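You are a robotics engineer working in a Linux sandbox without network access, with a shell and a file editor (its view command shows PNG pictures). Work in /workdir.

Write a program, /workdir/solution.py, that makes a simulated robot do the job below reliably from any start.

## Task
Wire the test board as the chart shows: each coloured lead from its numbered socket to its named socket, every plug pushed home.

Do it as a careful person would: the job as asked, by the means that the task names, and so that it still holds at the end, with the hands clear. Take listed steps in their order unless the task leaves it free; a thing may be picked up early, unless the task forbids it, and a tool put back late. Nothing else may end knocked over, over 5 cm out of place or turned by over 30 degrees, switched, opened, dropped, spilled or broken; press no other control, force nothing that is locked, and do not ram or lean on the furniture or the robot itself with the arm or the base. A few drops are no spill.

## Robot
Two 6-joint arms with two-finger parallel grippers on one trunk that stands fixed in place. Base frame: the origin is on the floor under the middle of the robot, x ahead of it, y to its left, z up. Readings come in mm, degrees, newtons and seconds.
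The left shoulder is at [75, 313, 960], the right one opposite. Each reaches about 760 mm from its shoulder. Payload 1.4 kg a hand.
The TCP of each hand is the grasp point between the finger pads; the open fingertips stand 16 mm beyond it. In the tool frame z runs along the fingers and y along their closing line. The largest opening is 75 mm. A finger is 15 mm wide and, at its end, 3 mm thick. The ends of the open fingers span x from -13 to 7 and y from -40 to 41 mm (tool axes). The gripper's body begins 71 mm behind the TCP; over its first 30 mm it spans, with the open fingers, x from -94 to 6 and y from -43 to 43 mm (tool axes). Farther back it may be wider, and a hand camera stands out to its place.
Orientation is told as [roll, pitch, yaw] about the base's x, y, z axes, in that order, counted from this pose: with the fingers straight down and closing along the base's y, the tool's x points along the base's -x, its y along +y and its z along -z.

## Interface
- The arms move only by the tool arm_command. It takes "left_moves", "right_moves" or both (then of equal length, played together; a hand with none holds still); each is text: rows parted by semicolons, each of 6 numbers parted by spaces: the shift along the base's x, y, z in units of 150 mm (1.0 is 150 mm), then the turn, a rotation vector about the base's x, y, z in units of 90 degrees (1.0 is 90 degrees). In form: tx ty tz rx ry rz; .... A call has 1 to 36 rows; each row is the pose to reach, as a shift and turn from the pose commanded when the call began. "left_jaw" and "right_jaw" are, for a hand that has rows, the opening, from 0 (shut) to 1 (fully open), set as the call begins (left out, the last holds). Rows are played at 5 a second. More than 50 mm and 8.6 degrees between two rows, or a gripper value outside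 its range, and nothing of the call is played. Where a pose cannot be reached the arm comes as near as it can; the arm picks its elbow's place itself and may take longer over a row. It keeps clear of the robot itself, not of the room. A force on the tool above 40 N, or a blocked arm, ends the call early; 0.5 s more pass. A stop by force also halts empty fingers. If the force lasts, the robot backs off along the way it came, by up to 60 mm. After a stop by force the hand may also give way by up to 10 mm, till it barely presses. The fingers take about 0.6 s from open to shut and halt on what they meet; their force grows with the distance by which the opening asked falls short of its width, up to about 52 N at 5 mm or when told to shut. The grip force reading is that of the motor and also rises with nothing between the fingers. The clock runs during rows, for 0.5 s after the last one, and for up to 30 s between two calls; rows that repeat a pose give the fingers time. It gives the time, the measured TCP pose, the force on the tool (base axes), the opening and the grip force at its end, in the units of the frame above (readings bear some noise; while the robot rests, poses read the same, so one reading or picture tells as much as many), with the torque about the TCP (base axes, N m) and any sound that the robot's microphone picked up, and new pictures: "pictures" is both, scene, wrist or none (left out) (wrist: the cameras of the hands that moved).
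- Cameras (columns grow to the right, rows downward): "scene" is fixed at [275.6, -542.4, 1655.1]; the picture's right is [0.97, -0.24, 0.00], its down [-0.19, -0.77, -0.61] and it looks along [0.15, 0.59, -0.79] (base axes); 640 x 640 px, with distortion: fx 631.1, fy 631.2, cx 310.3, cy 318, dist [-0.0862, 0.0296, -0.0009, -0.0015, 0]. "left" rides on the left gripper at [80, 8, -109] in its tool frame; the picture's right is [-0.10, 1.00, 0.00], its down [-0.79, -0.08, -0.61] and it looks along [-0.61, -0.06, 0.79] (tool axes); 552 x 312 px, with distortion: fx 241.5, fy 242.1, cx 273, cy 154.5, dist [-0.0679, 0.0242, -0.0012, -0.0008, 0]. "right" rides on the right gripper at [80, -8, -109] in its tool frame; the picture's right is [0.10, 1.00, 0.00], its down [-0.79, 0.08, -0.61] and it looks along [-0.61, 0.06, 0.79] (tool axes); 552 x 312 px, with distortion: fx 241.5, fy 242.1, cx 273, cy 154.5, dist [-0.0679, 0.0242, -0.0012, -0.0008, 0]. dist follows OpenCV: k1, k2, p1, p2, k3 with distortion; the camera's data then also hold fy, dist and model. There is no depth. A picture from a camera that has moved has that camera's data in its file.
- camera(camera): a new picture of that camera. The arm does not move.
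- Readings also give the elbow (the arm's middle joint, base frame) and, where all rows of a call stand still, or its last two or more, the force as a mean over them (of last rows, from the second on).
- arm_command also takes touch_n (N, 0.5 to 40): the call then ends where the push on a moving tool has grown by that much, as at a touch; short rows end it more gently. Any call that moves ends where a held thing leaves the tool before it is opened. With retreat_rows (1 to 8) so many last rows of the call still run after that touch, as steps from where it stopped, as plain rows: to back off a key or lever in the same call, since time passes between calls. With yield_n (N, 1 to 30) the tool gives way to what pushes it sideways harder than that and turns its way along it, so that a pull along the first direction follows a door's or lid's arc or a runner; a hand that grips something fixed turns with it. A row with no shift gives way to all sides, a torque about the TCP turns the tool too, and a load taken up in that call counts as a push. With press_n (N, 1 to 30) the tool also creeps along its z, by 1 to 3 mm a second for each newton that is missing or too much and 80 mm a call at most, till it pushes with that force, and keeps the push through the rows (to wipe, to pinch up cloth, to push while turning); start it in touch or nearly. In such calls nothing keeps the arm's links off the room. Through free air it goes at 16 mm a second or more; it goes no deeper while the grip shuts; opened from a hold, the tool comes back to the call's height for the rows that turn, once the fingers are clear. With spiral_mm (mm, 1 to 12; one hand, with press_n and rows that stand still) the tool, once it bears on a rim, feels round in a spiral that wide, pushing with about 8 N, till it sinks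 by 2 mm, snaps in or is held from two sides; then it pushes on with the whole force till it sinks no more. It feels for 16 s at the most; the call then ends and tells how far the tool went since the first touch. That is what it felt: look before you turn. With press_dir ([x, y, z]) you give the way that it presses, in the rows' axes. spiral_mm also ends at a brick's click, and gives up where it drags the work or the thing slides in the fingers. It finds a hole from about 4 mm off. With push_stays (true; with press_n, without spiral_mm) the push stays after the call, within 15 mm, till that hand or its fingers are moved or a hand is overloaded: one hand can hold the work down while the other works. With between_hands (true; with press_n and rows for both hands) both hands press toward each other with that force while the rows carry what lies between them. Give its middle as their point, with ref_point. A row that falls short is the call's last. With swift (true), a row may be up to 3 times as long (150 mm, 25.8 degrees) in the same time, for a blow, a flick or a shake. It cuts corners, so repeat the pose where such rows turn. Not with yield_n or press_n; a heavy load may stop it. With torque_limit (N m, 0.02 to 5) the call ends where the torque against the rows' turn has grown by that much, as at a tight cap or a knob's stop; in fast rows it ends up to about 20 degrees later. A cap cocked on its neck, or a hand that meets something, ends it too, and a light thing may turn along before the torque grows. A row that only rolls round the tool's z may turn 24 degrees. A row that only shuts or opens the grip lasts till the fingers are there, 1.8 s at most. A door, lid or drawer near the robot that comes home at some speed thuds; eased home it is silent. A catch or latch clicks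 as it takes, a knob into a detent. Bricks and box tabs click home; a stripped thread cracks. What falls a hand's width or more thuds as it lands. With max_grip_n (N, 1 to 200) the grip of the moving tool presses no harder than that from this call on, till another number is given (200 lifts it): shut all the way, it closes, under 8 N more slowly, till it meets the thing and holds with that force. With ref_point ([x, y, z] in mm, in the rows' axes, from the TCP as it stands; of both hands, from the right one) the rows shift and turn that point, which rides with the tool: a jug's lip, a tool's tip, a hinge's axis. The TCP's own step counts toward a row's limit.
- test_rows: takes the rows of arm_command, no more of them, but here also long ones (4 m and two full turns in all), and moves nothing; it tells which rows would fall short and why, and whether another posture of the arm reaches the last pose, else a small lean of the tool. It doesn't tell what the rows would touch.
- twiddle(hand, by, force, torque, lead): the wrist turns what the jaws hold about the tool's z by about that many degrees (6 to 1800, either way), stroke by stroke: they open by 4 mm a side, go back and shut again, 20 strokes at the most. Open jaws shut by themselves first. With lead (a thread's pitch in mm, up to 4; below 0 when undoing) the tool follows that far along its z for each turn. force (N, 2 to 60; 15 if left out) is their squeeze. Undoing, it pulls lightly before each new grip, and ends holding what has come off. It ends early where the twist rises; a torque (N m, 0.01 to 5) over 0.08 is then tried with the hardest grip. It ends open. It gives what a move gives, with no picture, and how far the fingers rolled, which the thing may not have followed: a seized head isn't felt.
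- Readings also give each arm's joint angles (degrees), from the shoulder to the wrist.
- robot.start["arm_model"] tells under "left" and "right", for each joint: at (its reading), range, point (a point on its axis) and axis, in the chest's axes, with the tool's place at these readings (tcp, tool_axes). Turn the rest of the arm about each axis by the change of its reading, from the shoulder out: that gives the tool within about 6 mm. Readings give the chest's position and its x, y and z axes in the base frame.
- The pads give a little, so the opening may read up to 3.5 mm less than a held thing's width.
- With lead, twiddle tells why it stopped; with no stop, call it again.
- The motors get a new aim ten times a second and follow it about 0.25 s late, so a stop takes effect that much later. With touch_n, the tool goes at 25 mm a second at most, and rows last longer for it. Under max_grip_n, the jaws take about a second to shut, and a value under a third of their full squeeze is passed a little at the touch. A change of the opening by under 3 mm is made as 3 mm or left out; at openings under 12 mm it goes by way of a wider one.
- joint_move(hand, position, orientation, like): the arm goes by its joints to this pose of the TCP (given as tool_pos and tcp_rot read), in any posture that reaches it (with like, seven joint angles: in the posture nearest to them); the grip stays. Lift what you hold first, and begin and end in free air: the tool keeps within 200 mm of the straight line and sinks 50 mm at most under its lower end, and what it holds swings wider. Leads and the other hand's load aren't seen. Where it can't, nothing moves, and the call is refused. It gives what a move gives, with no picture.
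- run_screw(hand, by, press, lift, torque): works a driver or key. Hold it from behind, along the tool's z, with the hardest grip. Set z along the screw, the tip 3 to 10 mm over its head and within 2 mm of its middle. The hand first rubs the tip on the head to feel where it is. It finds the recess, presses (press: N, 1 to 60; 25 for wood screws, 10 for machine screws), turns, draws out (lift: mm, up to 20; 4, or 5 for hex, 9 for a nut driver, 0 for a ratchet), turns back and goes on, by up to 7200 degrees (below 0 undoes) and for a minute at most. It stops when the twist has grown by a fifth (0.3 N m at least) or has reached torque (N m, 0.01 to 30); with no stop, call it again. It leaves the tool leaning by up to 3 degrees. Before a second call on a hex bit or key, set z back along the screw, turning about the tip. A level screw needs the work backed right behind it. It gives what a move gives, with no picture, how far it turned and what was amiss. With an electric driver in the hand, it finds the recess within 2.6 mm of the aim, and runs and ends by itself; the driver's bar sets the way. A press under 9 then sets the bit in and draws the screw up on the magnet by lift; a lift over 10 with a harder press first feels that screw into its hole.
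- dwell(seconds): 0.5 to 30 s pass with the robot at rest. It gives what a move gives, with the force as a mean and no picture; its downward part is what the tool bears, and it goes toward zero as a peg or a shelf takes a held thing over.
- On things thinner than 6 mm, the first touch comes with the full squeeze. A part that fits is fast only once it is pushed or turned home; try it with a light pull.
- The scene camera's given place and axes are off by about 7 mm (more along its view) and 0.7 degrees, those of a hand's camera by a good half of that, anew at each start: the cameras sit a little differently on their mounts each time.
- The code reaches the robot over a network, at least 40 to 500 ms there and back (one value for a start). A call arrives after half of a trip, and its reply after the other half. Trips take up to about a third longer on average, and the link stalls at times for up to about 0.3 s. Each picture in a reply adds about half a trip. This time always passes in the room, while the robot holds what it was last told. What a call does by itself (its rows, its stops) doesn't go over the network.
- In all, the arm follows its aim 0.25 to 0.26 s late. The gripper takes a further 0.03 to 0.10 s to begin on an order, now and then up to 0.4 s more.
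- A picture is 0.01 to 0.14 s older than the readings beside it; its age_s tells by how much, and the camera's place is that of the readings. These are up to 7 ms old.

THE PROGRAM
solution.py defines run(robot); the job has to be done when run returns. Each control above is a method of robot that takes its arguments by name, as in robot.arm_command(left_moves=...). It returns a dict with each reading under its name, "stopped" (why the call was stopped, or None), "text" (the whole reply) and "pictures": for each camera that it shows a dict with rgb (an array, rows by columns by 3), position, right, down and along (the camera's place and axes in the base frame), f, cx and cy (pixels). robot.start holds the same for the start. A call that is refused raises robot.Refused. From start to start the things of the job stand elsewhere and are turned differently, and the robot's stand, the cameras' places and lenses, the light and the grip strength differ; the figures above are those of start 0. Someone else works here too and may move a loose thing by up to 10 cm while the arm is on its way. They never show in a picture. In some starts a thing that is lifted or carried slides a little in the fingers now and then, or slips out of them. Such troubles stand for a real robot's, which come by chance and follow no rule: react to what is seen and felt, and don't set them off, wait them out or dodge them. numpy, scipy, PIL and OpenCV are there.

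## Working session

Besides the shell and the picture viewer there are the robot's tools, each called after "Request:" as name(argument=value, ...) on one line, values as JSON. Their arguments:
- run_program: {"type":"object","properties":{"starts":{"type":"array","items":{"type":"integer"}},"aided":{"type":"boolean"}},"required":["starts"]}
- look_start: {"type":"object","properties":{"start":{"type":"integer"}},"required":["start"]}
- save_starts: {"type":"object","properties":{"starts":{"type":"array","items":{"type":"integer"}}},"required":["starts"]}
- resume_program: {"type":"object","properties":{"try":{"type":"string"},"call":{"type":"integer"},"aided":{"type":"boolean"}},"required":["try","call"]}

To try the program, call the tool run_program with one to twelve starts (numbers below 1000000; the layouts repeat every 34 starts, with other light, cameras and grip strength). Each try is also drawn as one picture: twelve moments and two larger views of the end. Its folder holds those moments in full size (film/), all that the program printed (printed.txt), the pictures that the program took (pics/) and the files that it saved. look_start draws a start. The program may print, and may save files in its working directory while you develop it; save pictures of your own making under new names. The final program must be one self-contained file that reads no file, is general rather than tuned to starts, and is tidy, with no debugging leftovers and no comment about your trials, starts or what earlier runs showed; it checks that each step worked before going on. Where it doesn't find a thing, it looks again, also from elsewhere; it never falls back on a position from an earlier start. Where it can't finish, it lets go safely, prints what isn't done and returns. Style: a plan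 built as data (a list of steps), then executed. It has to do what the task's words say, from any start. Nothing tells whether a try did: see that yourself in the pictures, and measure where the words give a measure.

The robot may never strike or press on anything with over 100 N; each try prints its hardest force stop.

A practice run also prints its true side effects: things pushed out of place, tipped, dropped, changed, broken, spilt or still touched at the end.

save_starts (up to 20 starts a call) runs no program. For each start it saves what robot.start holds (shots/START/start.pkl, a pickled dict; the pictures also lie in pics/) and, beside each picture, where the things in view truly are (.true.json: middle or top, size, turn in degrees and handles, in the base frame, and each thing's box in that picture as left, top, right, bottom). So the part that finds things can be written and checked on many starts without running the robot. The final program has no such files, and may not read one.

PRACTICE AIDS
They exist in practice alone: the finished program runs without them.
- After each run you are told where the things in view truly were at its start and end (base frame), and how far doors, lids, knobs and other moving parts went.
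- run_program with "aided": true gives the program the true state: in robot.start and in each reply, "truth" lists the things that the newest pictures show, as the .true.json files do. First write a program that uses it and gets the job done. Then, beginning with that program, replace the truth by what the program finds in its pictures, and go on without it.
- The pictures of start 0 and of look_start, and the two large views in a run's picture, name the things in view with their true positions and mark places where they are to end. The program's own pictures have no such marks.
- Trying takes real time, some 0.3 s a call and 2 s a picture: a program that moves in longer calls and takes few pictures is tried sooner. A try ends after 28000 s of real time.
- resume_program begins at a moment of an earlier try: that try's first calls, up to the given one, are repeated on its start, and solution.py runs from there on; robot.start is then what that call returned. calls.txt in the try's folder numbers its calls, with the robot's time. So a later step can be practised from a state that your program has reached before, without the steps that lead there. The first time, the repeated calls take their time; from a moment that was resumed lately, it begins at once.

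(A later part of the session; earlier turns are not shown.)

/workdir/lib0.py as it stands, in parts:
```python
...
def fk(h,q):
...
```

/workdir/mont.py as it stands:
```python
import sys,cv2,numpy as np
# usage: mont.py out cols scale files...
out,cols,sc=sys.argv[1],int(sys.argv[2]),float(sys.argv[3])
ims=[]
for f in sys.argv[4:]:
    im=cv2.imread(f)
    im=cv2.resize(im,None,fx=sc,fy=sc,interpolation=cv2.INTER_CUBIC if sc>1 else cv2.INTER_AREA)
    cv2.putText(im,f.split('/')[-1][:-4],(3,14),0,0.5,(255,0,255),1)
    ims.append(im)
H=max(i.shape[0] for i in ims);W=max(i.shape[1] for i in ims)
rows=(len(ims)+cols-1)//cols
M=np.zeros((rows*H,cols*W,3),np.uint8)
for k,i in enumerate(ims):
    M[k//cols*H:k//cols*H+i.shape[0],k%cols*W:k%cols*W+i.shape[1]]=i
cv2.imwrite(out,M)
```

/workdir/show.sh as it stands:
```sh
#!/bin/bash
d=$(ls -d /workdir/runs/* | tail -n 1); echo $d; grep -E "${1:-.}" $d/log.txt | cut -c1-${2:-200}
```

View /workdir/v/m1.png

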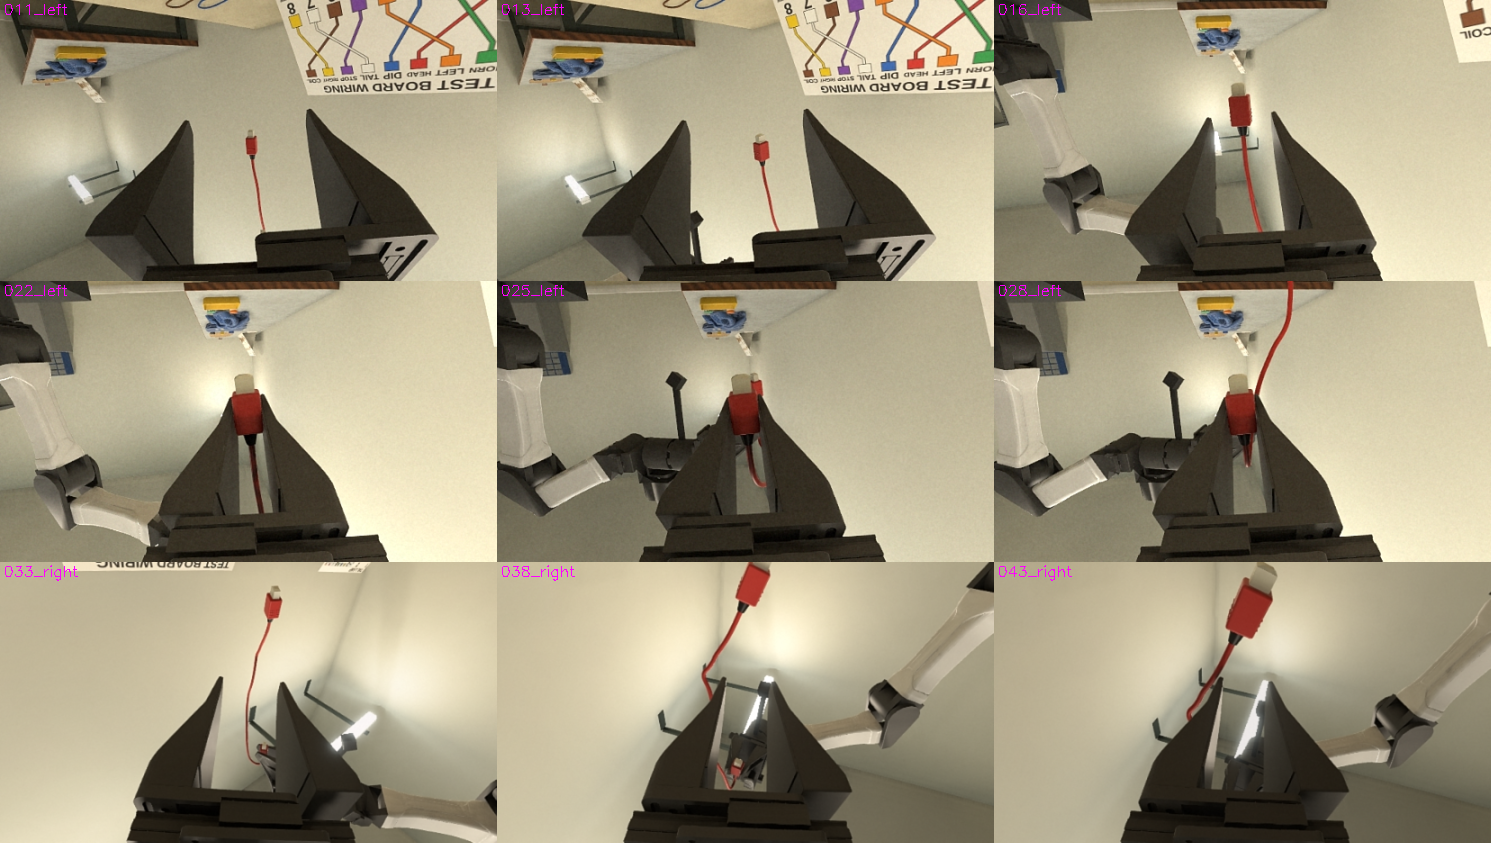

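View /workdir/v/m2.png

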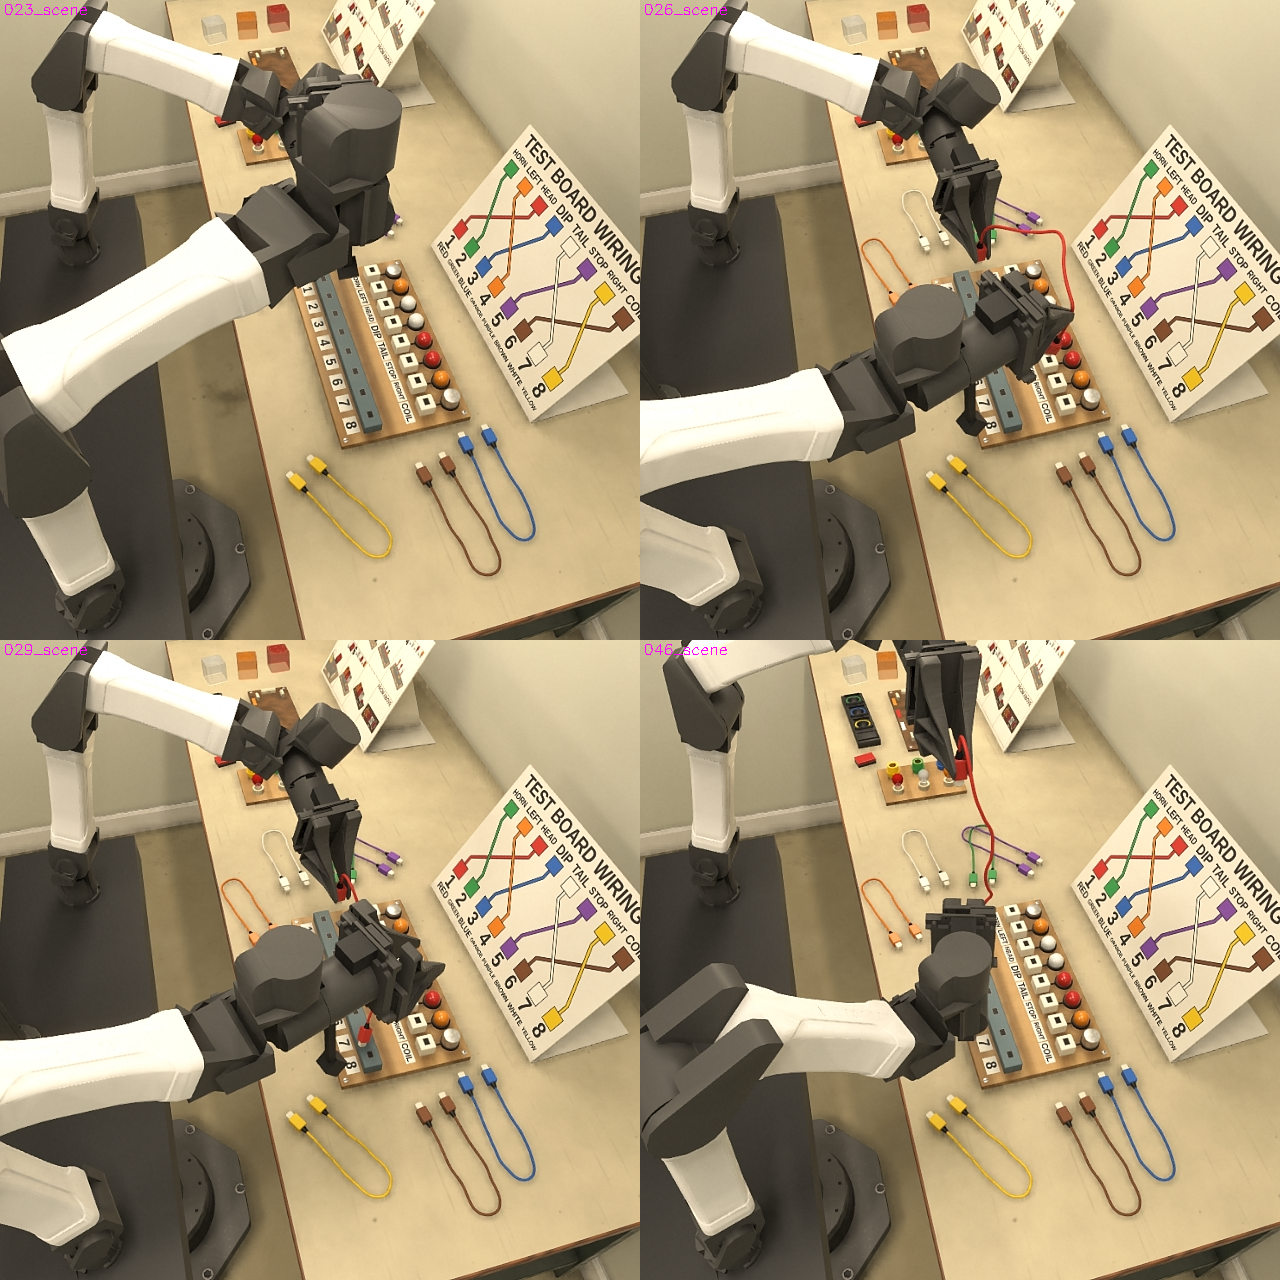

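```bash
cd /workdir
cat ba.py; python3 -c "
import pickle;d=pickle.load(open('shots/0/start.pkl','rb'));p=d['pictures']['left'];print({k:(v if k!='rgb' else v.shape) for k,v in p.items()})"; ls runs/*/*.pkl | tr '\n' ' '; cat runs/014_start0/pics/011_left.json | head -c 900
```

```text
from lib0 import *
from scipy.optimize import least_squares
from scipy.ndimage import map_coordinates
np.set_printoptions(precision=2,suppress=True,linewidth=170)
views=[pickle.load(open(f'runs/005_start0/a{i}.pkl','rb'))['pictures']['right'] for i in range(8)]+[pickle.load(open(f'runs/003_start0/a{i}.pkl','rb'))['pictures']['right'] for i in (3,4,6)]
names=['lw','lv0','lv1','nw','nv0','nv1','hw','hd','vr','zs','gw','gd','zs0']
par=np.array([30,-41,-19,40,56,70,11,9,98,20,11,9,20.])
def rect(u,w,v0,v1,z,pol,n=3):
    out=[]
    for t in np.linspace(.2,.8,n):
        out+=[((v0+(v1-v0)*t,u-w/2,z),(0,1,0),pol),((v0+(v1-v0)*t,u+w/2,z),(0,-1,0),pol),((v0,u-w/2+w*t,z),(1,0,0),pol),((v1,u-w/2+w*t,z),(-1,0,0),pol)]
    return out
def model(p):
    d=dict(zip(names,p));o=[]
    for i in range(8):
        u=(3.5-i)*42
        o+=rect(u,d['lw'],d['lv0'],d['lv1'],0,1,4)+[x for x in rect(u,d['nw'],d['nv0'],d['nv1'],0,1,4) if x[1][0]!=0]+rect(u,d['hw'],d['vr']-d['hd']/2,d['vr']+d['hd']/2,d['zs'],-1)+rect(u,d['gw'],-d['gd']/2,d['gd']/2,d['zs0'],-1)
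    return np.array([x[0] for x in o]),np.array([x[1] for x in o],float),np.array([x[2] for x in o])
O=np.array([478,65.5,757.])
def cam(v,d):
    c=dict(v);c['position']=v['position']+d[:3];R=camR(v)@Rot.from_rotvec(d[3:]/100).as_matrix().T
    c['right'],c['down'],c['along']=R;return c
def search(v,c,X,N,pol,r):
    g=v['rgb'][...,2].astype(float)*.7+v['rgb'][...,1]*.3
    Y=(X-c['position'])@camR(c).T
    u=proj(c,X);T=np.cross(N,[0,0,1]);t=proj(c,X+T*.5)-u;n=np.c_[t[:,1],-t[:,0]];n/=np.linalg.norm(n,axis=1)[:,None]
    n*=np.sign(((proj(c,X+N*.5)-u)*n).sum(1))[:,None]
    s=np.arange(-r-1,r+1.01,.25);P=u[:,None]+n[:,None]*s[None,:,None]
    I=map_coordinates(g,[P[...,1],P[...,0]],order=3,mode='nearest');D=(I[:,4:]-I[:,:-4])*pol[:,None];ss=s[2:-2]
    k=np.clip(D.argmax(1),1,len(ss)-2);i=np.arange(len(k));a,b,e=D[i,k-1],D[i,k],D[i,k+1]
    off=ss[k]+.25*.5*(a-e)/np.minimum(a-2*b+e,-1e-6)
    ok=(b>15)&(abs(off)<r)&(Y[:,2]>20)&(u[:,0]>4)&(u[:,0]<548)&(u[:,1]>4)&(u[:,1]<308)&(abs(Y[:,0]/Y[:,2])<1.4)&((pol<0)|(I.min(1)>35))&(np.linalg.norm(proj(c,X+N*9)-u,axis=1)>4)
    return ok,u+n*off[:,None],n
D=np.zeros((len(views),6))
for it,r in enumerate([7,6,5,4,3,2,2,1.5]):
    X,N,pol=model(par);obs=[search(v,cam(v,d),X+O,N,pol,r) for v,d in zip(views,D)]
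    def res(x):
        X=model(x[:len(par)])[0]+O;o=[]
        for v,d,(ok,u,n) in zip(views,x[len(par):].reshape(-1,6),obs):
            o.append(((proj(cam(v,d),X[ok])-u[ok])*n[ok]).sum(1));o.append(d*.1)
        o.append((x[:len(par)]-par)*(3 if it<2 else .02))
        return np.concatenate(o)
    s=least_squares(res,np.r_[par,D.ravel()],loss='cauchy',f_scale=max(.3,r/4),max_nfev=15)
    par=s.x[:len(par)];D=s.x[len(par):].reshape(-1,6)
    print(r,np.median(abs(s.fun)),par)
print(dict(zip(names,par.round(2).tolist())));print(D)
ims=[]
for k in (1,2,4,5):
    v=views[k];im=cv2.resize(v['rgb'][...,::-1],None,fx=1.5,fy=1.5,interpolation=cv2.INTER_CUBIC)
    for u in proj(cam(v,D[k]),model(par)[0]+O)[obs[k][0]]: cv2.circle(im,tuple(int(round(a)) for a in (u+.5)*1.5-.5),1,(255,0,255),-1)
    ims.append(im)
cv2.imwrite('v/m.png',np.vstack([np.hstack(ims[:2]),np.hstack(ims[2:])]))
pickle.dump([cam(v,d) for v,d in zip(views,D)],open('ba_views.pkl','wb'))
{'position': array([ 159.3,  496.5, 1079.4]), 'right': array([0.0921, 0.9958, 0.0059]), 'down': array([ 0.7901, -0.0767,  0.6082]), 'along': array([ 0.6061, -0.0514, -0.7938]), 'f': 241.5, 'cx': 273.0, 'cy': 154.5, 'fy': 242.1, 'dist': array([-0.0679,  0.0242, -0.0012, -0.0008,  0.    ]), 'model': 'radial', 'age_s': 0.023, 'rgb': (312, 552, 3)}
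runs/003_start0/a0.pkl runs/003_start0/a1.pkl runs/003_start0/a2.pkl runs/003_start0/a3.pkl runs/003_start0/a4.pkl runs/003_start0/a5.pkl runs/003_start0/a6.pkl runs/003_start0/s0.pkl runs/003_start0/s3.pkl runs/003_start0/s6.pkl runs/004_start0/l0.pkl runs/004_start0/l1.pkl runs/004_start0/l2.pkl runs/004_start0/l3.pkl runs/004_start0/l4.pkl runs/004_start0/l5.pkl runs/005_start0/a0.pkl runs/005_start0/a1.pkl runs/005_start0/a2.pkl runs/005_start0/a3.pkl runs/005_start0/a4.pkl runs/005_start0/a5.pkl runs/005_start0/a6.pkl runs/005_start0/a7.pkl runs/005_start0/g0.pkl runs/005_start0/g1.pkl runs/005_start0/g2.pkl runs/005_start0/g3.pkl runs/006_start0/i0.pkl runs/006_start0/i1.pkl runs/008_start0/rec.pkl runs/009_start0/rec.pkl runs/010_start0/p0.pkl runs/010_start0/p1.pkl runs/010_start0/p2.pkl {"position": [235.6, 182.1, 953.1], "right": [0.6619, 0.7437, 0.0941], "down": [-0.2794, 0.1282, 0.9516], "along": [0.6956, -0.6561, 0.2926], "f": 241.5, "cx": 273.0, "cy": 154.5, "fy": 242.1, "dist": [-0.0679, 0.0242, -0.0012, -0.0008, 0], "model": "radial", "age_s": 0.034}
```

```bash
cd /workdir; python3 - <<'E'
import cv2,numpy as np
P='runs/014_start0/pics/'
def crop(f,x,y,w=90,h=130,k=6): return cv2.resize(cv2.imread(P+f)[y:y+h,x:x+w],None,fx=k,fy=k,interpolation=cv2.INTER_CUBIC)
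cv2.imwrite('v/m1.png',np.hstack([crop('043_right.png',235,0),crop('022_left.png',230,80),crop('016_left.png',230,70)]))
E
python3 mont.py v/m2.png 4 0.6 shots/{1,5,9,14,20,27,30,33}/pics/000_scene.png
```

```text
(no output)
```

View /workdir/v/m1.png

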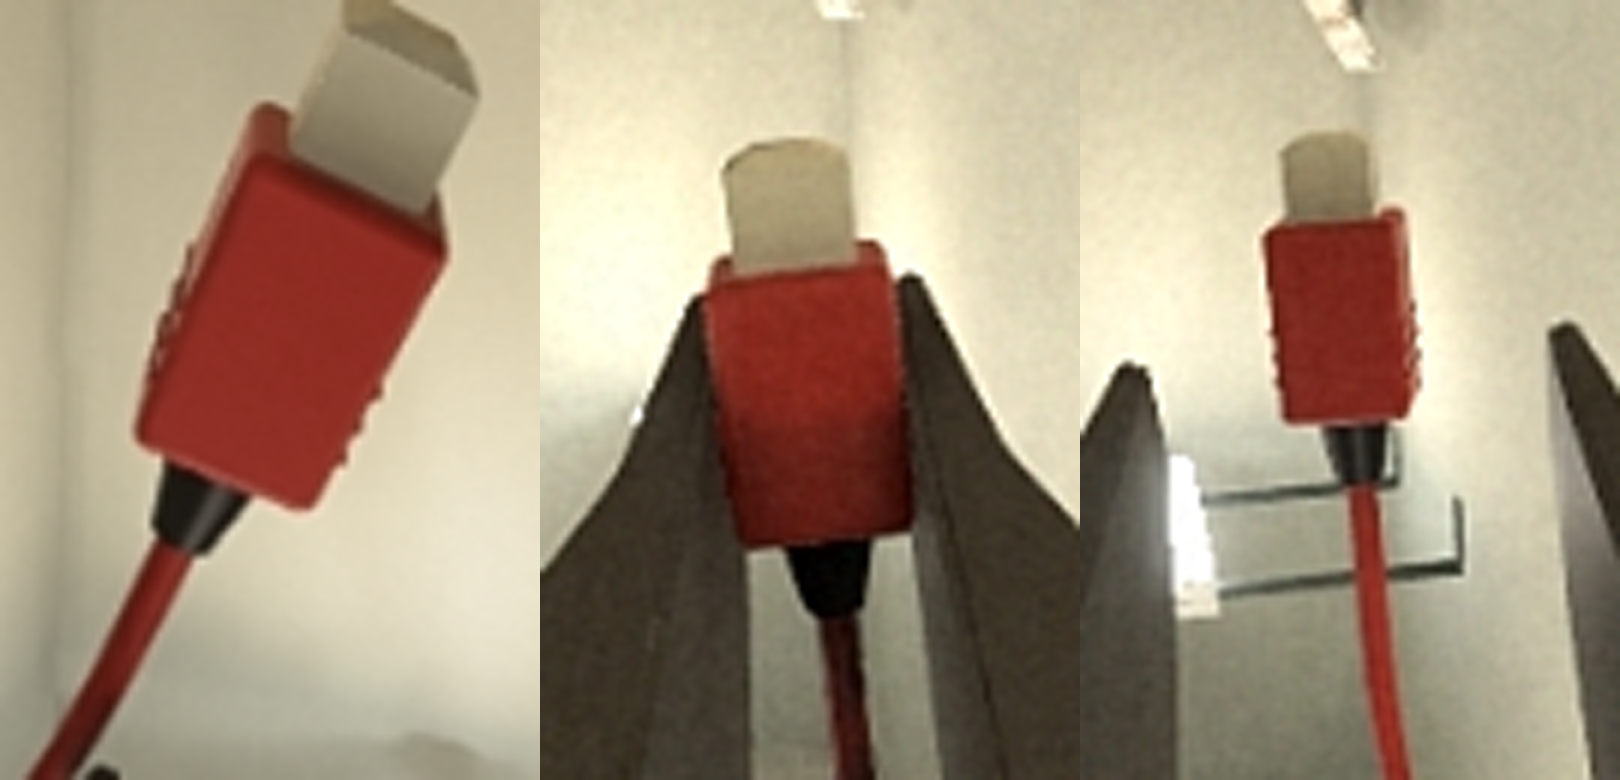

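View /workdir/v/m2.png

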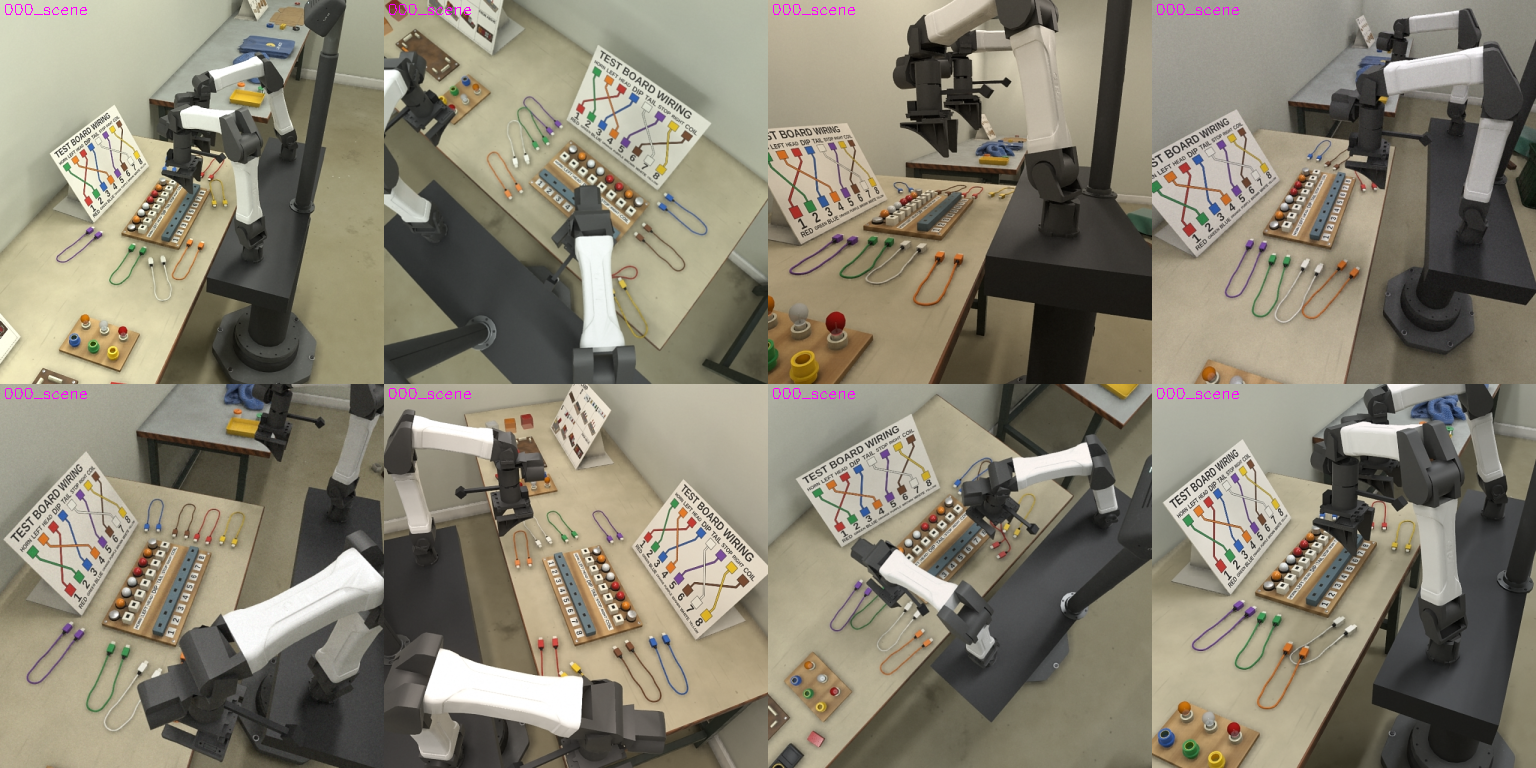

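```bash
mkdir -p /workdir/src; cd /workdir; cat > src/a_base.py <<'E'
"""Wires the test board as its chart shows.

Lengths are in mm, angles in degrees, forces in N, all in the robot's base frame unless told.
"""
import itertools
from collections import namedtuple

import cv2
import numpy as np
from scipy.optimize import linear_sum_assignment
from scipy.spatial.transform import Rotation

HANDS = ("left", "right")
SIDE = {"left": 1, "right": -1}
OTHER = {"left": "right", "right": "left"}
UP = np.array([0.0, 0.0, 1.0])
TABLE_Z = 740.0

Pose = namedtuple("Pose", "p R")


class Failed(Exception):
    """A step did not do what it should."""


# ---------------------------------------------------------------- geometry

def unit(v):
    v = np.asarray(v, float)
    return v / np.maximum(np.linalg.norm(v, axis=-1, keepdims=True), 1e-9)


def dist(a, b=0.0):
    return np.linalg.norm(np.asarray(a, float) - b, axis=-1)


def wrap(angle, period=360.0):
    return (angle + period / 2) % period - period / 2


def heading(v):
    return np.degrees(np.arctan2(v[1], v[0]))


def rx(a):
    c, s = np.cos(np.radians(a)), np.sin(np.radians(a))
    return np.array([[1, 0, 0], [0, c, -s], [0, s, c]])


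def ry(a):
    c, s = np.cos(np.radians(a)), np.sin(np.radians(a))
    return np.array([[c, 0, s], [0, 1, 0], [-s, 0, c]])


def rz(a):
    c, s = np.cos(np.radians(a)), np.sin(np.radians(a))
    return np.array([[c, -s, 0], [s, c, 0], [0, 0, 1]])


def rotvec(R):
    return Rotation.from_matrix(R).as_rotvec()


def rotmat(v):
    return Rotation.from_rotvec(v).as_matrix()


def angle_of(R):
    return np.degrees(np.arccos(np.clip((np.trace(R) - 1) / 2, -1, 1)))


def place(pose, points):
    """Points given in the frame of a pose, in the outer frame."""
    return pose.p + np.asarray(points, float) @ pose.R.T


def compose(a, b):
    return Pose(a.p + a.R @ b.p, a.R @ b.R)


def inverse(a):
    return Pose(-a.R.T @ a.p, a.R.T)


def shifted(pose, by):
    return Pose(pose.p + by, pose.R)


DOWN = np.diag([-1.0, 1.0, -1.0])


def pointing(yaw, tilt):
    """Tool axes with the fingers raised by tilt from straight down toward yaw, camera below."""
    return rz(yaw) @ ry(-tilt) @ DOWN


# ---------------------------------------------------------------- the arms

JOINT_RANGE = np.array([[-148, 173], [-88, 118], [14, 175], [-88, 88], [2, 178], [-118, 118]], float)
JOINT_STIFFNESS = np.array([200.0, 400.0, 200.0, 15.0, 15.0, 15.0])  # N m per radian
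UPPER_ARM, FOREARM, WRIST_DROP = 264.0, np.array([245.0, 0.0, 60.0]), 74.0
WRIST_TO_TCP = np.array([44.0, 0.0, 166.3])


def shoulder(hand):
    return np.array([60.0, 300.0 * SIDE[hand], 960.0])


def forward(hand, q):
    """The tool's pose, and each joint's axis and place, at joint angles q."""
    s = SIDE[hand]
    swing = rz(-s * q[0])
    p2 = shoulder(hand) + 20 * swing[:, 0]
    p3 = p2 + UPPER_ARM * (swing @ ry(q[1]))[:, 2]
    p4 = p3 + swing @ ry(q[1] + q[2] - 90) @ FOREARM
    r4 = swing @ ry(q[1] + q[2] + q[3] - 180)
    wrist = p4 - WRIST_DROP * r4[:, 2]
    r5 = r4 @ rx(s * (q[4] - 90))
    R = r5 @ rz(s * q[5]) @ DOWN
    axes = np.array([-s * UP, swing[:, 1], swing[:, 1], swing[:, 1], s * r4[:, 0], s * r5[:, 2]])
    return Pose(wrist + R @ WRIST_TO_TCP, R), axes, np.array([shoulder(hand), p2, p3, p4, wrist, wrist])


def joints(hand, pose):
    """Joint angles for a tool pose and the least room left to a joint's limit (below 0: out of reach)."""
    s = SIDE[hand]
    d = pose.p - pose.R @ WRIST_TO_TCP - shoulder(hand)
    azimuth = heading(d)
    m = rz(-azimuth) @ pose.R @ DOWN
    pitch = -np.arctan2(m[0, 2], m[2, 2])
    lean, roll = np.degrees([-np.arcsin(np.clip(m[1, 2], -1, 1)), np.arctan2(m[1, 0], m[1, 1])])
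    r = np.hypot(d[0], d[1]) - 20 - WRIST_DROP * np.sin(pitch)
    z = d[2] + WRIST_DROP * np.cos(pitch)
    fore = dist(FOREARM)
    cosine = (r * r + z * z - UPPER_ARM ** 2 - fore ** 2) / (2 * UPPER_ARM * fore)
    bend = np.arccos(np.clip(cosine, -1, 1))
    q2 = np.degrees(np.arctan2(r, z) - np.arctan2(fore * np.sin(bend), UPPER_ARM + fore * np.cos(bend)))
    q3 = np.degrees(bend + np.arctan2(FOREARM[2], FOREARM[0]))
    q = np.array([-s * azimuth, q2, q3, 180 - np.degrees(pitch) - q2 - q3, 90 + s * lean, s * roll])
    room = np.minimum(q - JOINT_RANGE[:, 0], JOINT_RANGE[:, 1] - q).min()
    return q, min(room, -1.0) - 50 * (cosine - 1) if cosine > 1 else room


def room(hand, *poses):
    return min(joints(hand, pose)[1] for pose in poses)


# ---------------------------------------------------------------- pictures

class View:
    """One picture with its camera."""

    def __init__(self, picture):
        self.rgb = np.asarray(picture["rgb"], np.float32)
        self.pose = Pose(np.asarray(picture["position"], float),
                         np.array([picture["right"], picture["down"], picture["along"]], float).T)
        self.focal = np.array([picture["f"], picture.get("fy", picture["f"])], float)
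        self.centre = np.array([picture["cx"], picture["cy"]], float)
        self.dist = np.asarray(picture.get("dist", np.zeros(5)), float)

    def pixels(self, points):
        """Where points show; those behind or far beside the camera land outside the picture."""
        c = (np.asarray(points, float) - self.pose.p) @ self.pose.R
        depth = np.maximum(c[..., 2], 1e-3)
        x, y = np.clip(c[..., 0] / depth, -2, 2), np.clip(c[..., 1] / depth, -2, 2)
        k1, k2, p1, p2, k3 = self.dist
        r2 = x * x + y * y
        gain = 1 + r2 * (k1 + r2 * (k2 + r2 * k3))
        u = x * gain + 2 * p1 * x * y + p2 * (r2 + 2 * x * x)
        v = y * gain + p1 * (r2 + 2 * y * y) + 2 * p2 * x * y
        return np.stack([u, v], -1) * self.focal + self.centre

    def rays(self, pixels):
        pixels = np.asarray(pixels, float)
        K = np.array([[self.focal[0], 0, self.centre[0]], [0, self.focal[1], self.centre[1]], [0, 0, 1]])
        flat = cv2.undistortPoints(pixels.reshape(-1, 1, 2), K, self.dist)[:, 0]
        return unit(np.c_[flat, np.ones(len(flat))] @ self.pose.R.T).reshape(pixels.shape[:-1] + (3,))

    def inside(self, pixels, margin=0.0):
        size = np.array(self.rgb.shape[1::-1])
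        return ((pixels >= margin) & (pixels <= size - 1 - margin)).all(-1)

    def sample(self, pixels, image=None):
        image = self.rgb if image is None else image
        flat = np.asarray(pixels, np.float32).reshape(-1, 2)
        grid = np.zeros((len(flat) // 1024 + 1, 1024, 2), np.float32)
        grid.reshape(-1, 2)[:len(flat)] = flat
        values = cv2.remap(image, grid, None, cv2.INTER_LINEAR, borderMode=cv2.BORDER_REPLICATE)
        return values.reshape((-1,) + image.shape[2:])[:len(flat)].reshape(pixels.shape[:-1] + image.shape[2:])
E
cat > src/c_motion.py <<'E'


# ---------------------------------------------------------------- motion

class Arms:
    """Drives both arms and keeps their latest readings and commanded poses."""

    def __init__(self, robot):
        self.robot = robot
        self.readings = dict(robot.start)
        self.aim = {hand: self.pose(hand) for hand in HANDS}

    def pose(self, hand):
        turn = Rotation.from_euler("xyz", self.readings[hand + "_tcp_rot"], degrees=True)
        return Pose(np.array(self.readings[hand + "_tool_pos"], float), turn.as_matrix() @ DOWN)

    def width(self, hand):
        return self.readings[hand + "_gripper_width"]

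    def look(self, hand):
        reply = self.robot.camera(camera=hand)
        self.readings.update(reply)
        return View(reply["pictures"][hand])

    def play(self, paths, opening=None, **options):
        """Runs rows of poses, one list for each moving hand; tells whether all were played."""
        length = len(next(iter(paths.values())))
        for first in range(0, length, 20):
            request = {}
            for hand, path in paths.items():
                start = self.aim[hand]
                rows = [np.r_[(pose.p - start.p) / 150, rotvec(pose.R @ start.R.T) / (np.pi / 2)]
                        for pose in path[first:first + 20]]
                request[hand + "_moves"] = "; ".join(" ".join(f"{v:.5f}" for v in row) for row in rows)
                if opening and hand in opening and first == 0:
                    request[hand + "_jaw"] = min(opening[hand] / 75, 1.0)
            reply = self.robot.arm_command(**request, **options)
            self.readings.update(reply)
            for hand, path in paths.items():
                self.aim[hand] = self.pose(hand) if reply["stopped"] else path[first:first + 20][-1]
            if reply["stopped"]:
                return False
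        return True

    def route(self, hand, goal, count, by_joints):
        start = self.aim[hand]
        parts = np.arange(1, count + 1) / count
        if by_joints:
            q0, q1 = joints(hand, start)[0], joints(hand, goal)[0]
            return [forward(hand, q0 + (q1 - q0) * f)[0] for f in parts]
        turn = rotvec(goal.R @ start.R.T)
        return [Pose(start.p + (goal.p - start.p) * f, rotmat(turn * f) @ start.R) for f in parts]

    def move(self, goals, by_joints=False, step=40.0, rest=0, **options):
        """Takes hands to their goals along a straight line, or evenly in their joints."""
        count = 1
        while True:
            paths = {hand: self.route(hand, goal, count, by_joints) for hand, goal in goals.items()}
            excess = max(max(dist(b.p, a.p) / step, angle_of(b.R @ a.R.T) / min(8.0, step / 5))
                         for hand, path in paths.items() for a, b in zip([self.aim[hand]] + path, path))
            if excess <= 1:
                return self.play({hand: path + path[-1:] * rest for hand, path in paths.items()}, **options)
            count = max(count + 1, int(count * excess))
E
cat > src/dev.py <<'E'


# ---- development hooks (not in the final file)
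import pickle, time
def log(*a):
    with open('log.txt','a') as f: print(*[np.round(x,1).tolist() if isinstance(x,np.ndarray) else (round(float(x),2) if isinstance(x,(float,np.floating)) else x) for x in a],file=f)
def rpy(R): return Rotation.from_matrix(R@DOWN).as_euler('xyz',degrees=True)
_play,_look=Arms.play,Arms.look
_n=[0]
def play(s,paths,opening=None,**o):
    ok=_play(s,paths,opening,**o); r=s.readings
    for h in paths:
        log('  mv',h[0],'t',r['t'],s.pose(h).p,rpy(s.pose(h).R),'err',s.pose(h).p-paths[h][-1].p,'F',r.get(h+'_mean force',r[h+'_contact_force']),'w',s.width(h),(r['stopped'] or '')[:90],[l[:150] for l in r['text'].split('\n') if not l.startswith(('left_','right_','t:','chest')) and 'joints allow' not in l and 'stopped' not in l] or '')
    r.pop('left_mean force',None); r.pop('right_mean force',None)
    return ok
def look(s,h):
    v=_look(s,h); _n[0]+=1; v.n=_n[0]
    pickle.dump(dict(s.readings,hand=h),open('v%03d.pkl'%_n[0],'wb'))
    log('  look',h[0],_n[0],[(t['name'],t['centre'],t['yaw'],t['tilt']) for t in s.readings.get('truth',[]) if 'plug' in t['name'] and t['centre'][2]>765] or '')
    return v
Arms.play,Arms.look=play,look
E
cat > build.sh <<'E'
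#!/bin/bash
# build.sh [experiment.py]: dev build; build.sh final: final build
cd /workdir
if [ "$1" = final ]; then cat src/[a-z]_*.py > solution.py; else cat src/[a-z]_*.py src/dev.py $1 > solution.py; fi
python3 -c "import solution"
E
chmod +x build.sh
cat > exp.py <<'E'
def run(robot):
    a=Arms(robot)
    def go(**g): a.move({h:Pose(np.array(v[0],float),pointing(*v[1:])) for h,v in g.items()},by_joints=True,rest=2)
    go(left=((330,100,1010),0,5),right=((330,-300,1000),0,0)); a.look('left'); a.look('right')
    go(left=((420,100,1060),0,50),right=((480,-250,980),0,15)); a.look('left'); a.look('right')
    go(left=((330,330,1000),0,0),right=((420,-330,980),-80,0)); a.look('left'); a.look('right')
    go(left=((480,330,980),0,15),right=((420,-200,980),80,0)); a.look('left'); a.look('right')
E
./build.sh exp.py; python3 - <<'E'
from solution import *
import lib0
for h in HANDS:
    for i in range(200):
        q=np.random.uniform(JOINT_RANGE[:,0]*.8+5,JOINT_RANGE[:,1]*.8); q[1]=np.random.uniform(0,60);q[2]=np.random.uniform(30,120);q[3]=np.random.uniform(-60,60)
        P=forward(h,q)[0]; p,R,_,_=lib0.fk(h,q); assert np.allclose(p,P.p) and np.allclose(R,P.R)
        q2,m=joints(h,P)
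        if not np.allclose(q,q2,atol=1e-3): print(q,q2,m); break
print('ok')
E
```

```text
[123.39592594   1.42609617  46.29413502 -51.67661685  82.03935502
 -30.16132619] [123.39592594   1.42609617  46.29413502 308.32338315  82.03935502
 -30.16132619] -220.3233831461551
[-97.60052179   8.66499661  37.02096033 -52.19148255 131.39965651
  91.82560153] [-97.60052179   8.66499661  37.02096033 307.80851745 131.39965651
  91.82560153] -219.80851744724424
ok
```

Request:
run_program(starts=[4,9,14,23,33], aided=true)

```text
start 4: the program ran to its end; ended at 20 s after 13 calls; force stops 0; side effects: none; picture: runs/015_start4/film.png
truly, at the start (base frame, mm): red lead middle [316.0, -214.0, 743.0]; red plug middle [287.0, -117.0, 747.0], turned 4.0 degrees; red plug middle [329.0, -114.0, 747.0], turned 4.0 degrees; green lead middle [388.0, 521.0, 743.0]; green plug middle [373.0, 421.0, 747.0], turned -178.0 degrees; green plug middle [415.0, 425.0, 747.0], turned -176.0 degrees; blue lead middle [486.0, -224.0, 743.0]; blue plug middle [459.0, -127.0, 747.0], turned 4.0 degrees; blue plug middle [501.0, -124.0, 747.0], turned 4.0 degrees; orange lead middle [218.0, 534.0, 743.0]; orange plug middle [204.0, 434.0, 747.0], turned -176.0 degrees; orange plug middle [246.0, 437.0, 747.0], turned -176.0 degrees; purple lead middle [467.0, 499.0, 743.0]; purple plug middle [504.0, 404.0, 747.0], turned -146.0 degrees; purple plug middle [538.0, 428.0, 747.0], turned -147.0 degrees; brown lead middle [385.0, -177.0, 743.0]
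truly, at the end (base frame, mm): red lead middle [316.0, -214.0, 743.0]; red plug middle [287.0, -117.0, 747.0], turned 4.0 degrees; red plug middle [329.0, -114.0, 747.0], turned 4.0 degrees; green lead middle [388.0, 521.0, 743.0]; green plug middle [373.0, 421.0, 747.0], turned -178.0 degrees; green plug middle [415.0, 425.0, 747.0], turned -176.0 degrees; blue lead middle [486.0, -224.0, 743.0]; blue plug middle [459.0, -127.0, 747.0], turned 4.0 degrees; blue plug middle [501.0, -124.0, 747.0], turned 4.0 degrees; orange lead middle [218.0, 534.0, 743.0]; orange plug middle [204.0, 434.0, 747.0], turned -176.0 degrees; orange plug middle [246.0, 437.0, 747.0], turned -176.0 degrees; purple lead middle [467.0, 499.0, 743.0]; purple plug middle [504.0, 404.0, 747.0], turned -146.0 degrees; purple plug middle [538.0, 428.0, 747.0], turned -147.0 degrees; brown lead middle [385.0, -177.0, 743.0]

start 9: the program ran to its end; ended at 17 s after 13 calls; force stops 0; side effects: none; picture: runs/015_start9/film.png
truly, at the start (base frame, mm): red lead middle [352.0, -371.0, 743.0]; red plug middle [332.0, -272.0, 747.0], turned 0.0 degrees; red plug middle [374.0, -273.0, 747.0], turned 0.0 degrees; green lead middle [444.0, 303.0, 743.0]; green plug middle [434.0, 203.0, 747.0], turned -173.0 degrees; green plug middle [476.0, 208.0, 747.0], turned -173.0 degrees; blue lead middle [661.0, -347.0, 743.0]; blue plug middle [586.0, -280.0, 747.0], turned 36.0 degrees; blue plug middle [620.0, -255.0, 747.0], turned 36.0 degrees; orange lead middle [270.0, 337.0, 743.0]; orange plug middle [253.0, 238.0, 747.0], turned -178.0 degrees; orange plug middle [295.0, 239.0, 747.0], turned -178.0 degrees; purple lead middle [543.0, 322.0, 743.0]; purple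 plug middle [522.0, 223.0, 747.0], turned -180.0 degrees; purple plug middle [564.0, 223.0, 747.0], turned -180.0 degrees; brown lead middle [436.0, -376.0, 743.0]
truly, at the end (base frame, mm): red lead middle [352.0, -371.0, 743.0]; red plug middle [332.0, -272.0, 747.0], turned 0.0 degrees; red plug middle [374.0, -273.0, 747.0], turned 0.0 degrees; green lead middle [444.0, 303.0, 743.0]; green plug middle [434.0, 203.0, 747.0], turned -173.0 degrees; green plug middle [476.0, 208.0, 747.0], turned -173.0 degrees; blue lead middle [661.0, -347.0, 743.0]; blue plug middle [586.0, -280.0, 747.0], turned 36.0 degrees; blue plug middle [620.0, -255.0, 747.0], turned 36.0 degrees; orange lead middle [270.0, 337.0, 743.0]; orange plug middle [253.0, 238.0, 747.0], turned -178.0 degrees; orange plug middle [295.0, 239.0, 747.0], turned -178.0 degrees; purple lead middle [543.0, 322.0, 743.0]; purple plug middle [522.0, 223.0, 747.0], turned -180.0 degrees; purple plug middle [564.0, 223.0, 747.0], turned -180.0 degrees; brown lead middle [436.0, -376.0, 743.0]

start 14: the program ran to its end; ended at 20 s after 13 calls; force stops 0; side effects: none; picture: runs/015_start14/film.png
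truly, at the start (base frame, mm): red lead middle [404.0, -71.0, 746.0]; red plug middle [348.0, 12.0, 747.0], turned 23.0 degrees; red plug middle [387.0, 28.0, 747.0], turned 23.0 degrees; green lead middle [541.0, 518.0, 743.0]; green plug middle [531.0, 418.0, 747.0], turned -173.0 degrees; green plug middle [573.0, 423.0, 747.0], turned -173.0 degrees; blue lead middle [622.0, -223.0, 743.0]; blue plug middle [607.0, -124.0, 747.0], turned -4.0 degrees; blue plug middle [649.0, -126.0, 747.0], turned -3.0 degrees; orange lead middle [397.0, 490.0, 743.0]; orange plug middle [339.0, 407.0, 747.0], turned 157.0 degrees; orange plug middle [378.0, 391.0, 747.0], turned 157.0 degrees; purple lead middle [633.0, 487.0, 743.0]; purple plug middle [620.0, 387.0, 747.0], turned -176.0 degrees; purple plug middle [662.0, 390.0, 747.0], turned -176.0 degrees; brown lead middle [509.0, -179.0, 743.0]
truly, at the end (base frame, mm): red lead middle [404.0, -71.0, 746.0]; red plug middle [348.0, 12.0, 747.0], turned 23.0 degrees; red plug middle [387.0, 28.0, 747.0], turned 23.0 degrees; green lead middle [541.0, 518.0, 743.0]; green plug middle [531.0, 418.0, 747.0], turned -173.0 degrees; green plug middle [573.0, 423.0, 747.0], turned -173.0 degrees; blue lead middle [622.0, -223.0, 743.0]; blue plug middle [607.0, -124.0, 747.0], turned -4.0 degrees; blue plug middle [649.0, -126.0, 747.0], turned -3.0 degrees; orange lead middle [397.0, 490.0, 743.0]; orange plug middle [339.0, 407.0, 747.0], turned 157.0 degrees; orange plug middle [378.0, 391.0, 747.0], turned 157.0 degrees; purple lead middle [633.0, 487.0, 743.0]; purple plug middle [620.0, 387.0, 747.0], turned -176.0 degrees; purple plug middle [662.0, 390.0, 747.0], turned -176.0 degrees; brown lead middle [509.0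, -179.0, 743.0]

start 23: the program ran to its end; ended at 16 s after 13 calls; force stops 0; side effects: none; picture: runs/015_start23/film.png
truly, at the start (base frame, mm): red lead middle [415.0, -416.0, 743.0]; red plug middle [388.0, -319.0, 747.0], turned 4.0 degrees; red plug middle [430.0, -316.0, 747.0], turned 4.0 degrees; green lead middle [523.0, 333.0, 743.0]; green plug middle [486.0, 240.0, 747.0], turned 170.0 degrees; green plug middle [527.0, 233.0, 747.0], turned 170.0 degrees; blue lead middle [619.0, -362.0, 743.0]; blue plug middle [583.0, -268.0, 747.0], turned 9.0 degrees; blue plug middle [624.0, -262.0, 747.0], turned 9.0 degrees; orange lead middle [333.0, 254.0, 743.0]; orange plug middle [308.0, 156.0, 747.0], turned 178.0 degrees; orange plug middle [350.0, 155.0, 747.0], turned 178.0 degrees; purple lead middle [634.0, 311.0, 743.0]; purple plug middle [605.0, 214.0, 747.0], turned 175.0 degrees; purple plug middle [647.0, 210.0, 747.0], turned 175.0 degrees; brown lead middle [487.0, -405.0, 743.0]
truly, at the end (base frame, mm): red lead middle [415.0, -416.0, 743.0]; red plug middle [388.0, -319.0, 747.0], turned 4.0 degrees; red plug middle [430.0, -316.0, 747.0], turned 4.0 degrees; green lead middle [523.0, 333.0, 743.0]; green plug middle [486.0, 240.0, 747.0], turned 170.0 degrees; green plug middle [527.0, 233.0, 747.0], turned 170.0 degrees; blue lead middle [619.0, -362.0, 743.0]; blue plug middle [583.0, -268.0, 747.0], turned 9.0 degrees; blue plug middle [624.0, -262.0, 747.0], turned 9.0 degrees; orange lead middle [333.0, 254.0, 743.0]; orange plug middle [308.0, 156.0, 747.0], turned 178.0 degrees; orange plug middle [350.0, 155.0, 747.0], turned 178.0 degrees; purple lead middle [634.0, 311.0, 743.0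]; purple plug middle [605.0, 214.0, 747.0], turned 175.0 degrees; purple plug middle [647.0, 210.0, 747.0], turned 175.0 degrees; brown lead middle [487.0, -405.0, 743.0]

start 33: the program ran to its end; ended at 19 s after 13 calls; force stops 0; side effects: none; picture: runs/015_start33/film.png
truly, at the start (base frame, mm): red lead middle [439.0, -362.0, 743.0]; red plug middle [387.0, -275.0, 747.0], turned 19.0 degrees; red plug middle [427.0, -261.0, 747.0], turned 19.0 degrees; green lead middle [493.0, 358.0, 743.0]; green plug middle [486.0, 257.0, 747.0], turned -171.0 degrees; green plug middle [528.0, 263.0, 747.0], turned -172.0 degrees; blue lead middle [614.0, -352.0, 743.0]; blue plug middle [562.0, -267.0, 747.0], turned 19.0 degrees; blue plug middle [602.0, -253.0, 747.0], turned 20.0 degrees; orange lead middle [386.0, 428.0, 743.0]; orange plug middle [373.0, 328.0, 747.0], turned -176.0 degrees; orange plug middle [415.0, 331.0, 747.0], turned -176.0 degrees; purple lead middle [606.0, 350.0, 743.0]; purple plug middle [567.0, 257.0, 747.0], turned 169.0 degrees; purple plug middle [608.0, 249.0, 747.0], turned 169.0 degrees; brown lead middle [507.0, -328.0, 743.0]
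truly, at the end (base frame, mm): red lead middle [439.0, -362.0, 743.0]; red plug middle [387.0, -275.0, 747.0], turned 19.0 degrees; red plug middle [427.0, -261.0, 747.0], turned 19.0 degrees; green lead middle [493.0, 358.0, 743.0]; green plug middle [486.0, 257.0, 747.0], turned -171.0 degrees; green plug middle [528.0, 263.0, 747.0], turned -172.0 degrees; blue lead middle [614.0, -352.0, 743.0]; blue plug middle [562.0, -267.0, 747.0], turned 19.0 degrees; blue plug middle [602.0, -253.0, 747.0], turned 20.0 degrees; orange lead middle [386.0, 428.0, 743.0]; orange plug middle [373.0, 328.0, 747.0], turned -176.0 degrees; orange plug middle [415.0, 331.0, 747.0], turned -176.0 degrees; purple lead middle [606.0, 350.0, 743.0]; purple plug middle [567.0, 257.0, 747.0], turned 169.0 degrees; purple plug middle [608.0, 249.0, 747.0], turned 169.0 degrees; brown lead middle [507.0, -328.0, 743.0]
```

```bash
cd /workdir; ls runs | tail -n 5; cat > vm.py <<'E'
import sys,pickle,cv2,numpy as np
out,cols,k=sys.argv[1],int(sys.argv[2]),float(sys.argv[3]); ims=[]
for f in sys.argv[4:]:
    d=pickle.load(open(f,'rb')); im=np.ascontiguousarray(d['pictures'][d['hand']]['rgb'][::-1,::-1,::-1]); im=cv2.resize(im,None,fx=k,fy=k,interpolation=cv2.INTER_AREA if k<1 else cv2.INTER_CUBIC)
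    cv2.putText(im,f.split('/')[-2][:3]+'/'+f.split('/')[-1][1:4]+d['hand'][0],(2,12),0,.45,(255,0,255),1); ims.append(im)
ims+=[ims[0]*0]*(-len(ims)%cols)
cv2.imwrite(out,np.vstack([np.hstack(ims[i:i+cols]) for i in range(0,len(ims),cols)]))
E
python3 vm.py v/m1.png 4 0.8 runs/015_start4/v*.pkl runs/017_start14/v*.pkl
```

```text
015_start14
015_start23
015_start33
015_start4
015_start9Traceback (most recent call last):
  File "/workdir/vm.py", line 4, in <module>
    d=pickle.load(open(f,'rb')); im=np.ascontiguousarray(d['pictures'][d['hand']]['rgb'][::-1,::-1,::-1]); im=cv2.resize(im,None,fx=k,fy=k,interpolation=cv2.INTER_AREA if k<1 else cv2.INTER_CUBIC)
                  ~~~~^^^^^^^^
FileNotFoundError: [Errno 2] No such file or directory: 'runs/017_start14/v*.pkl'
```

View /workdir/v/m1.png

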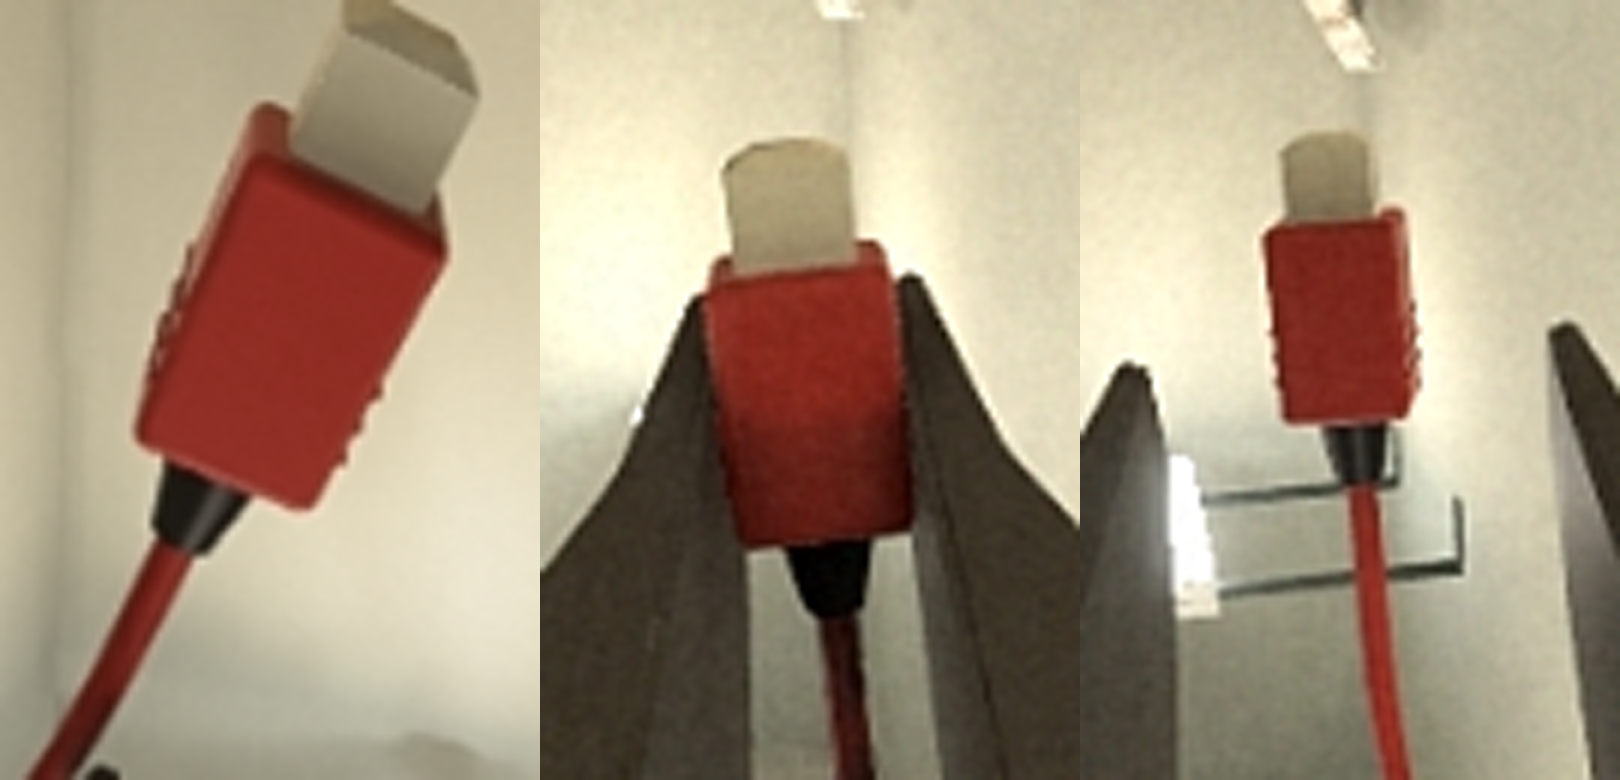

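```bash
cd /workdir; python3 vm.py v/m1.png 4 0.8 runs/015_start4/v*.pkl runs/015_start14/v*.pkl
```

```text
(no output)
```

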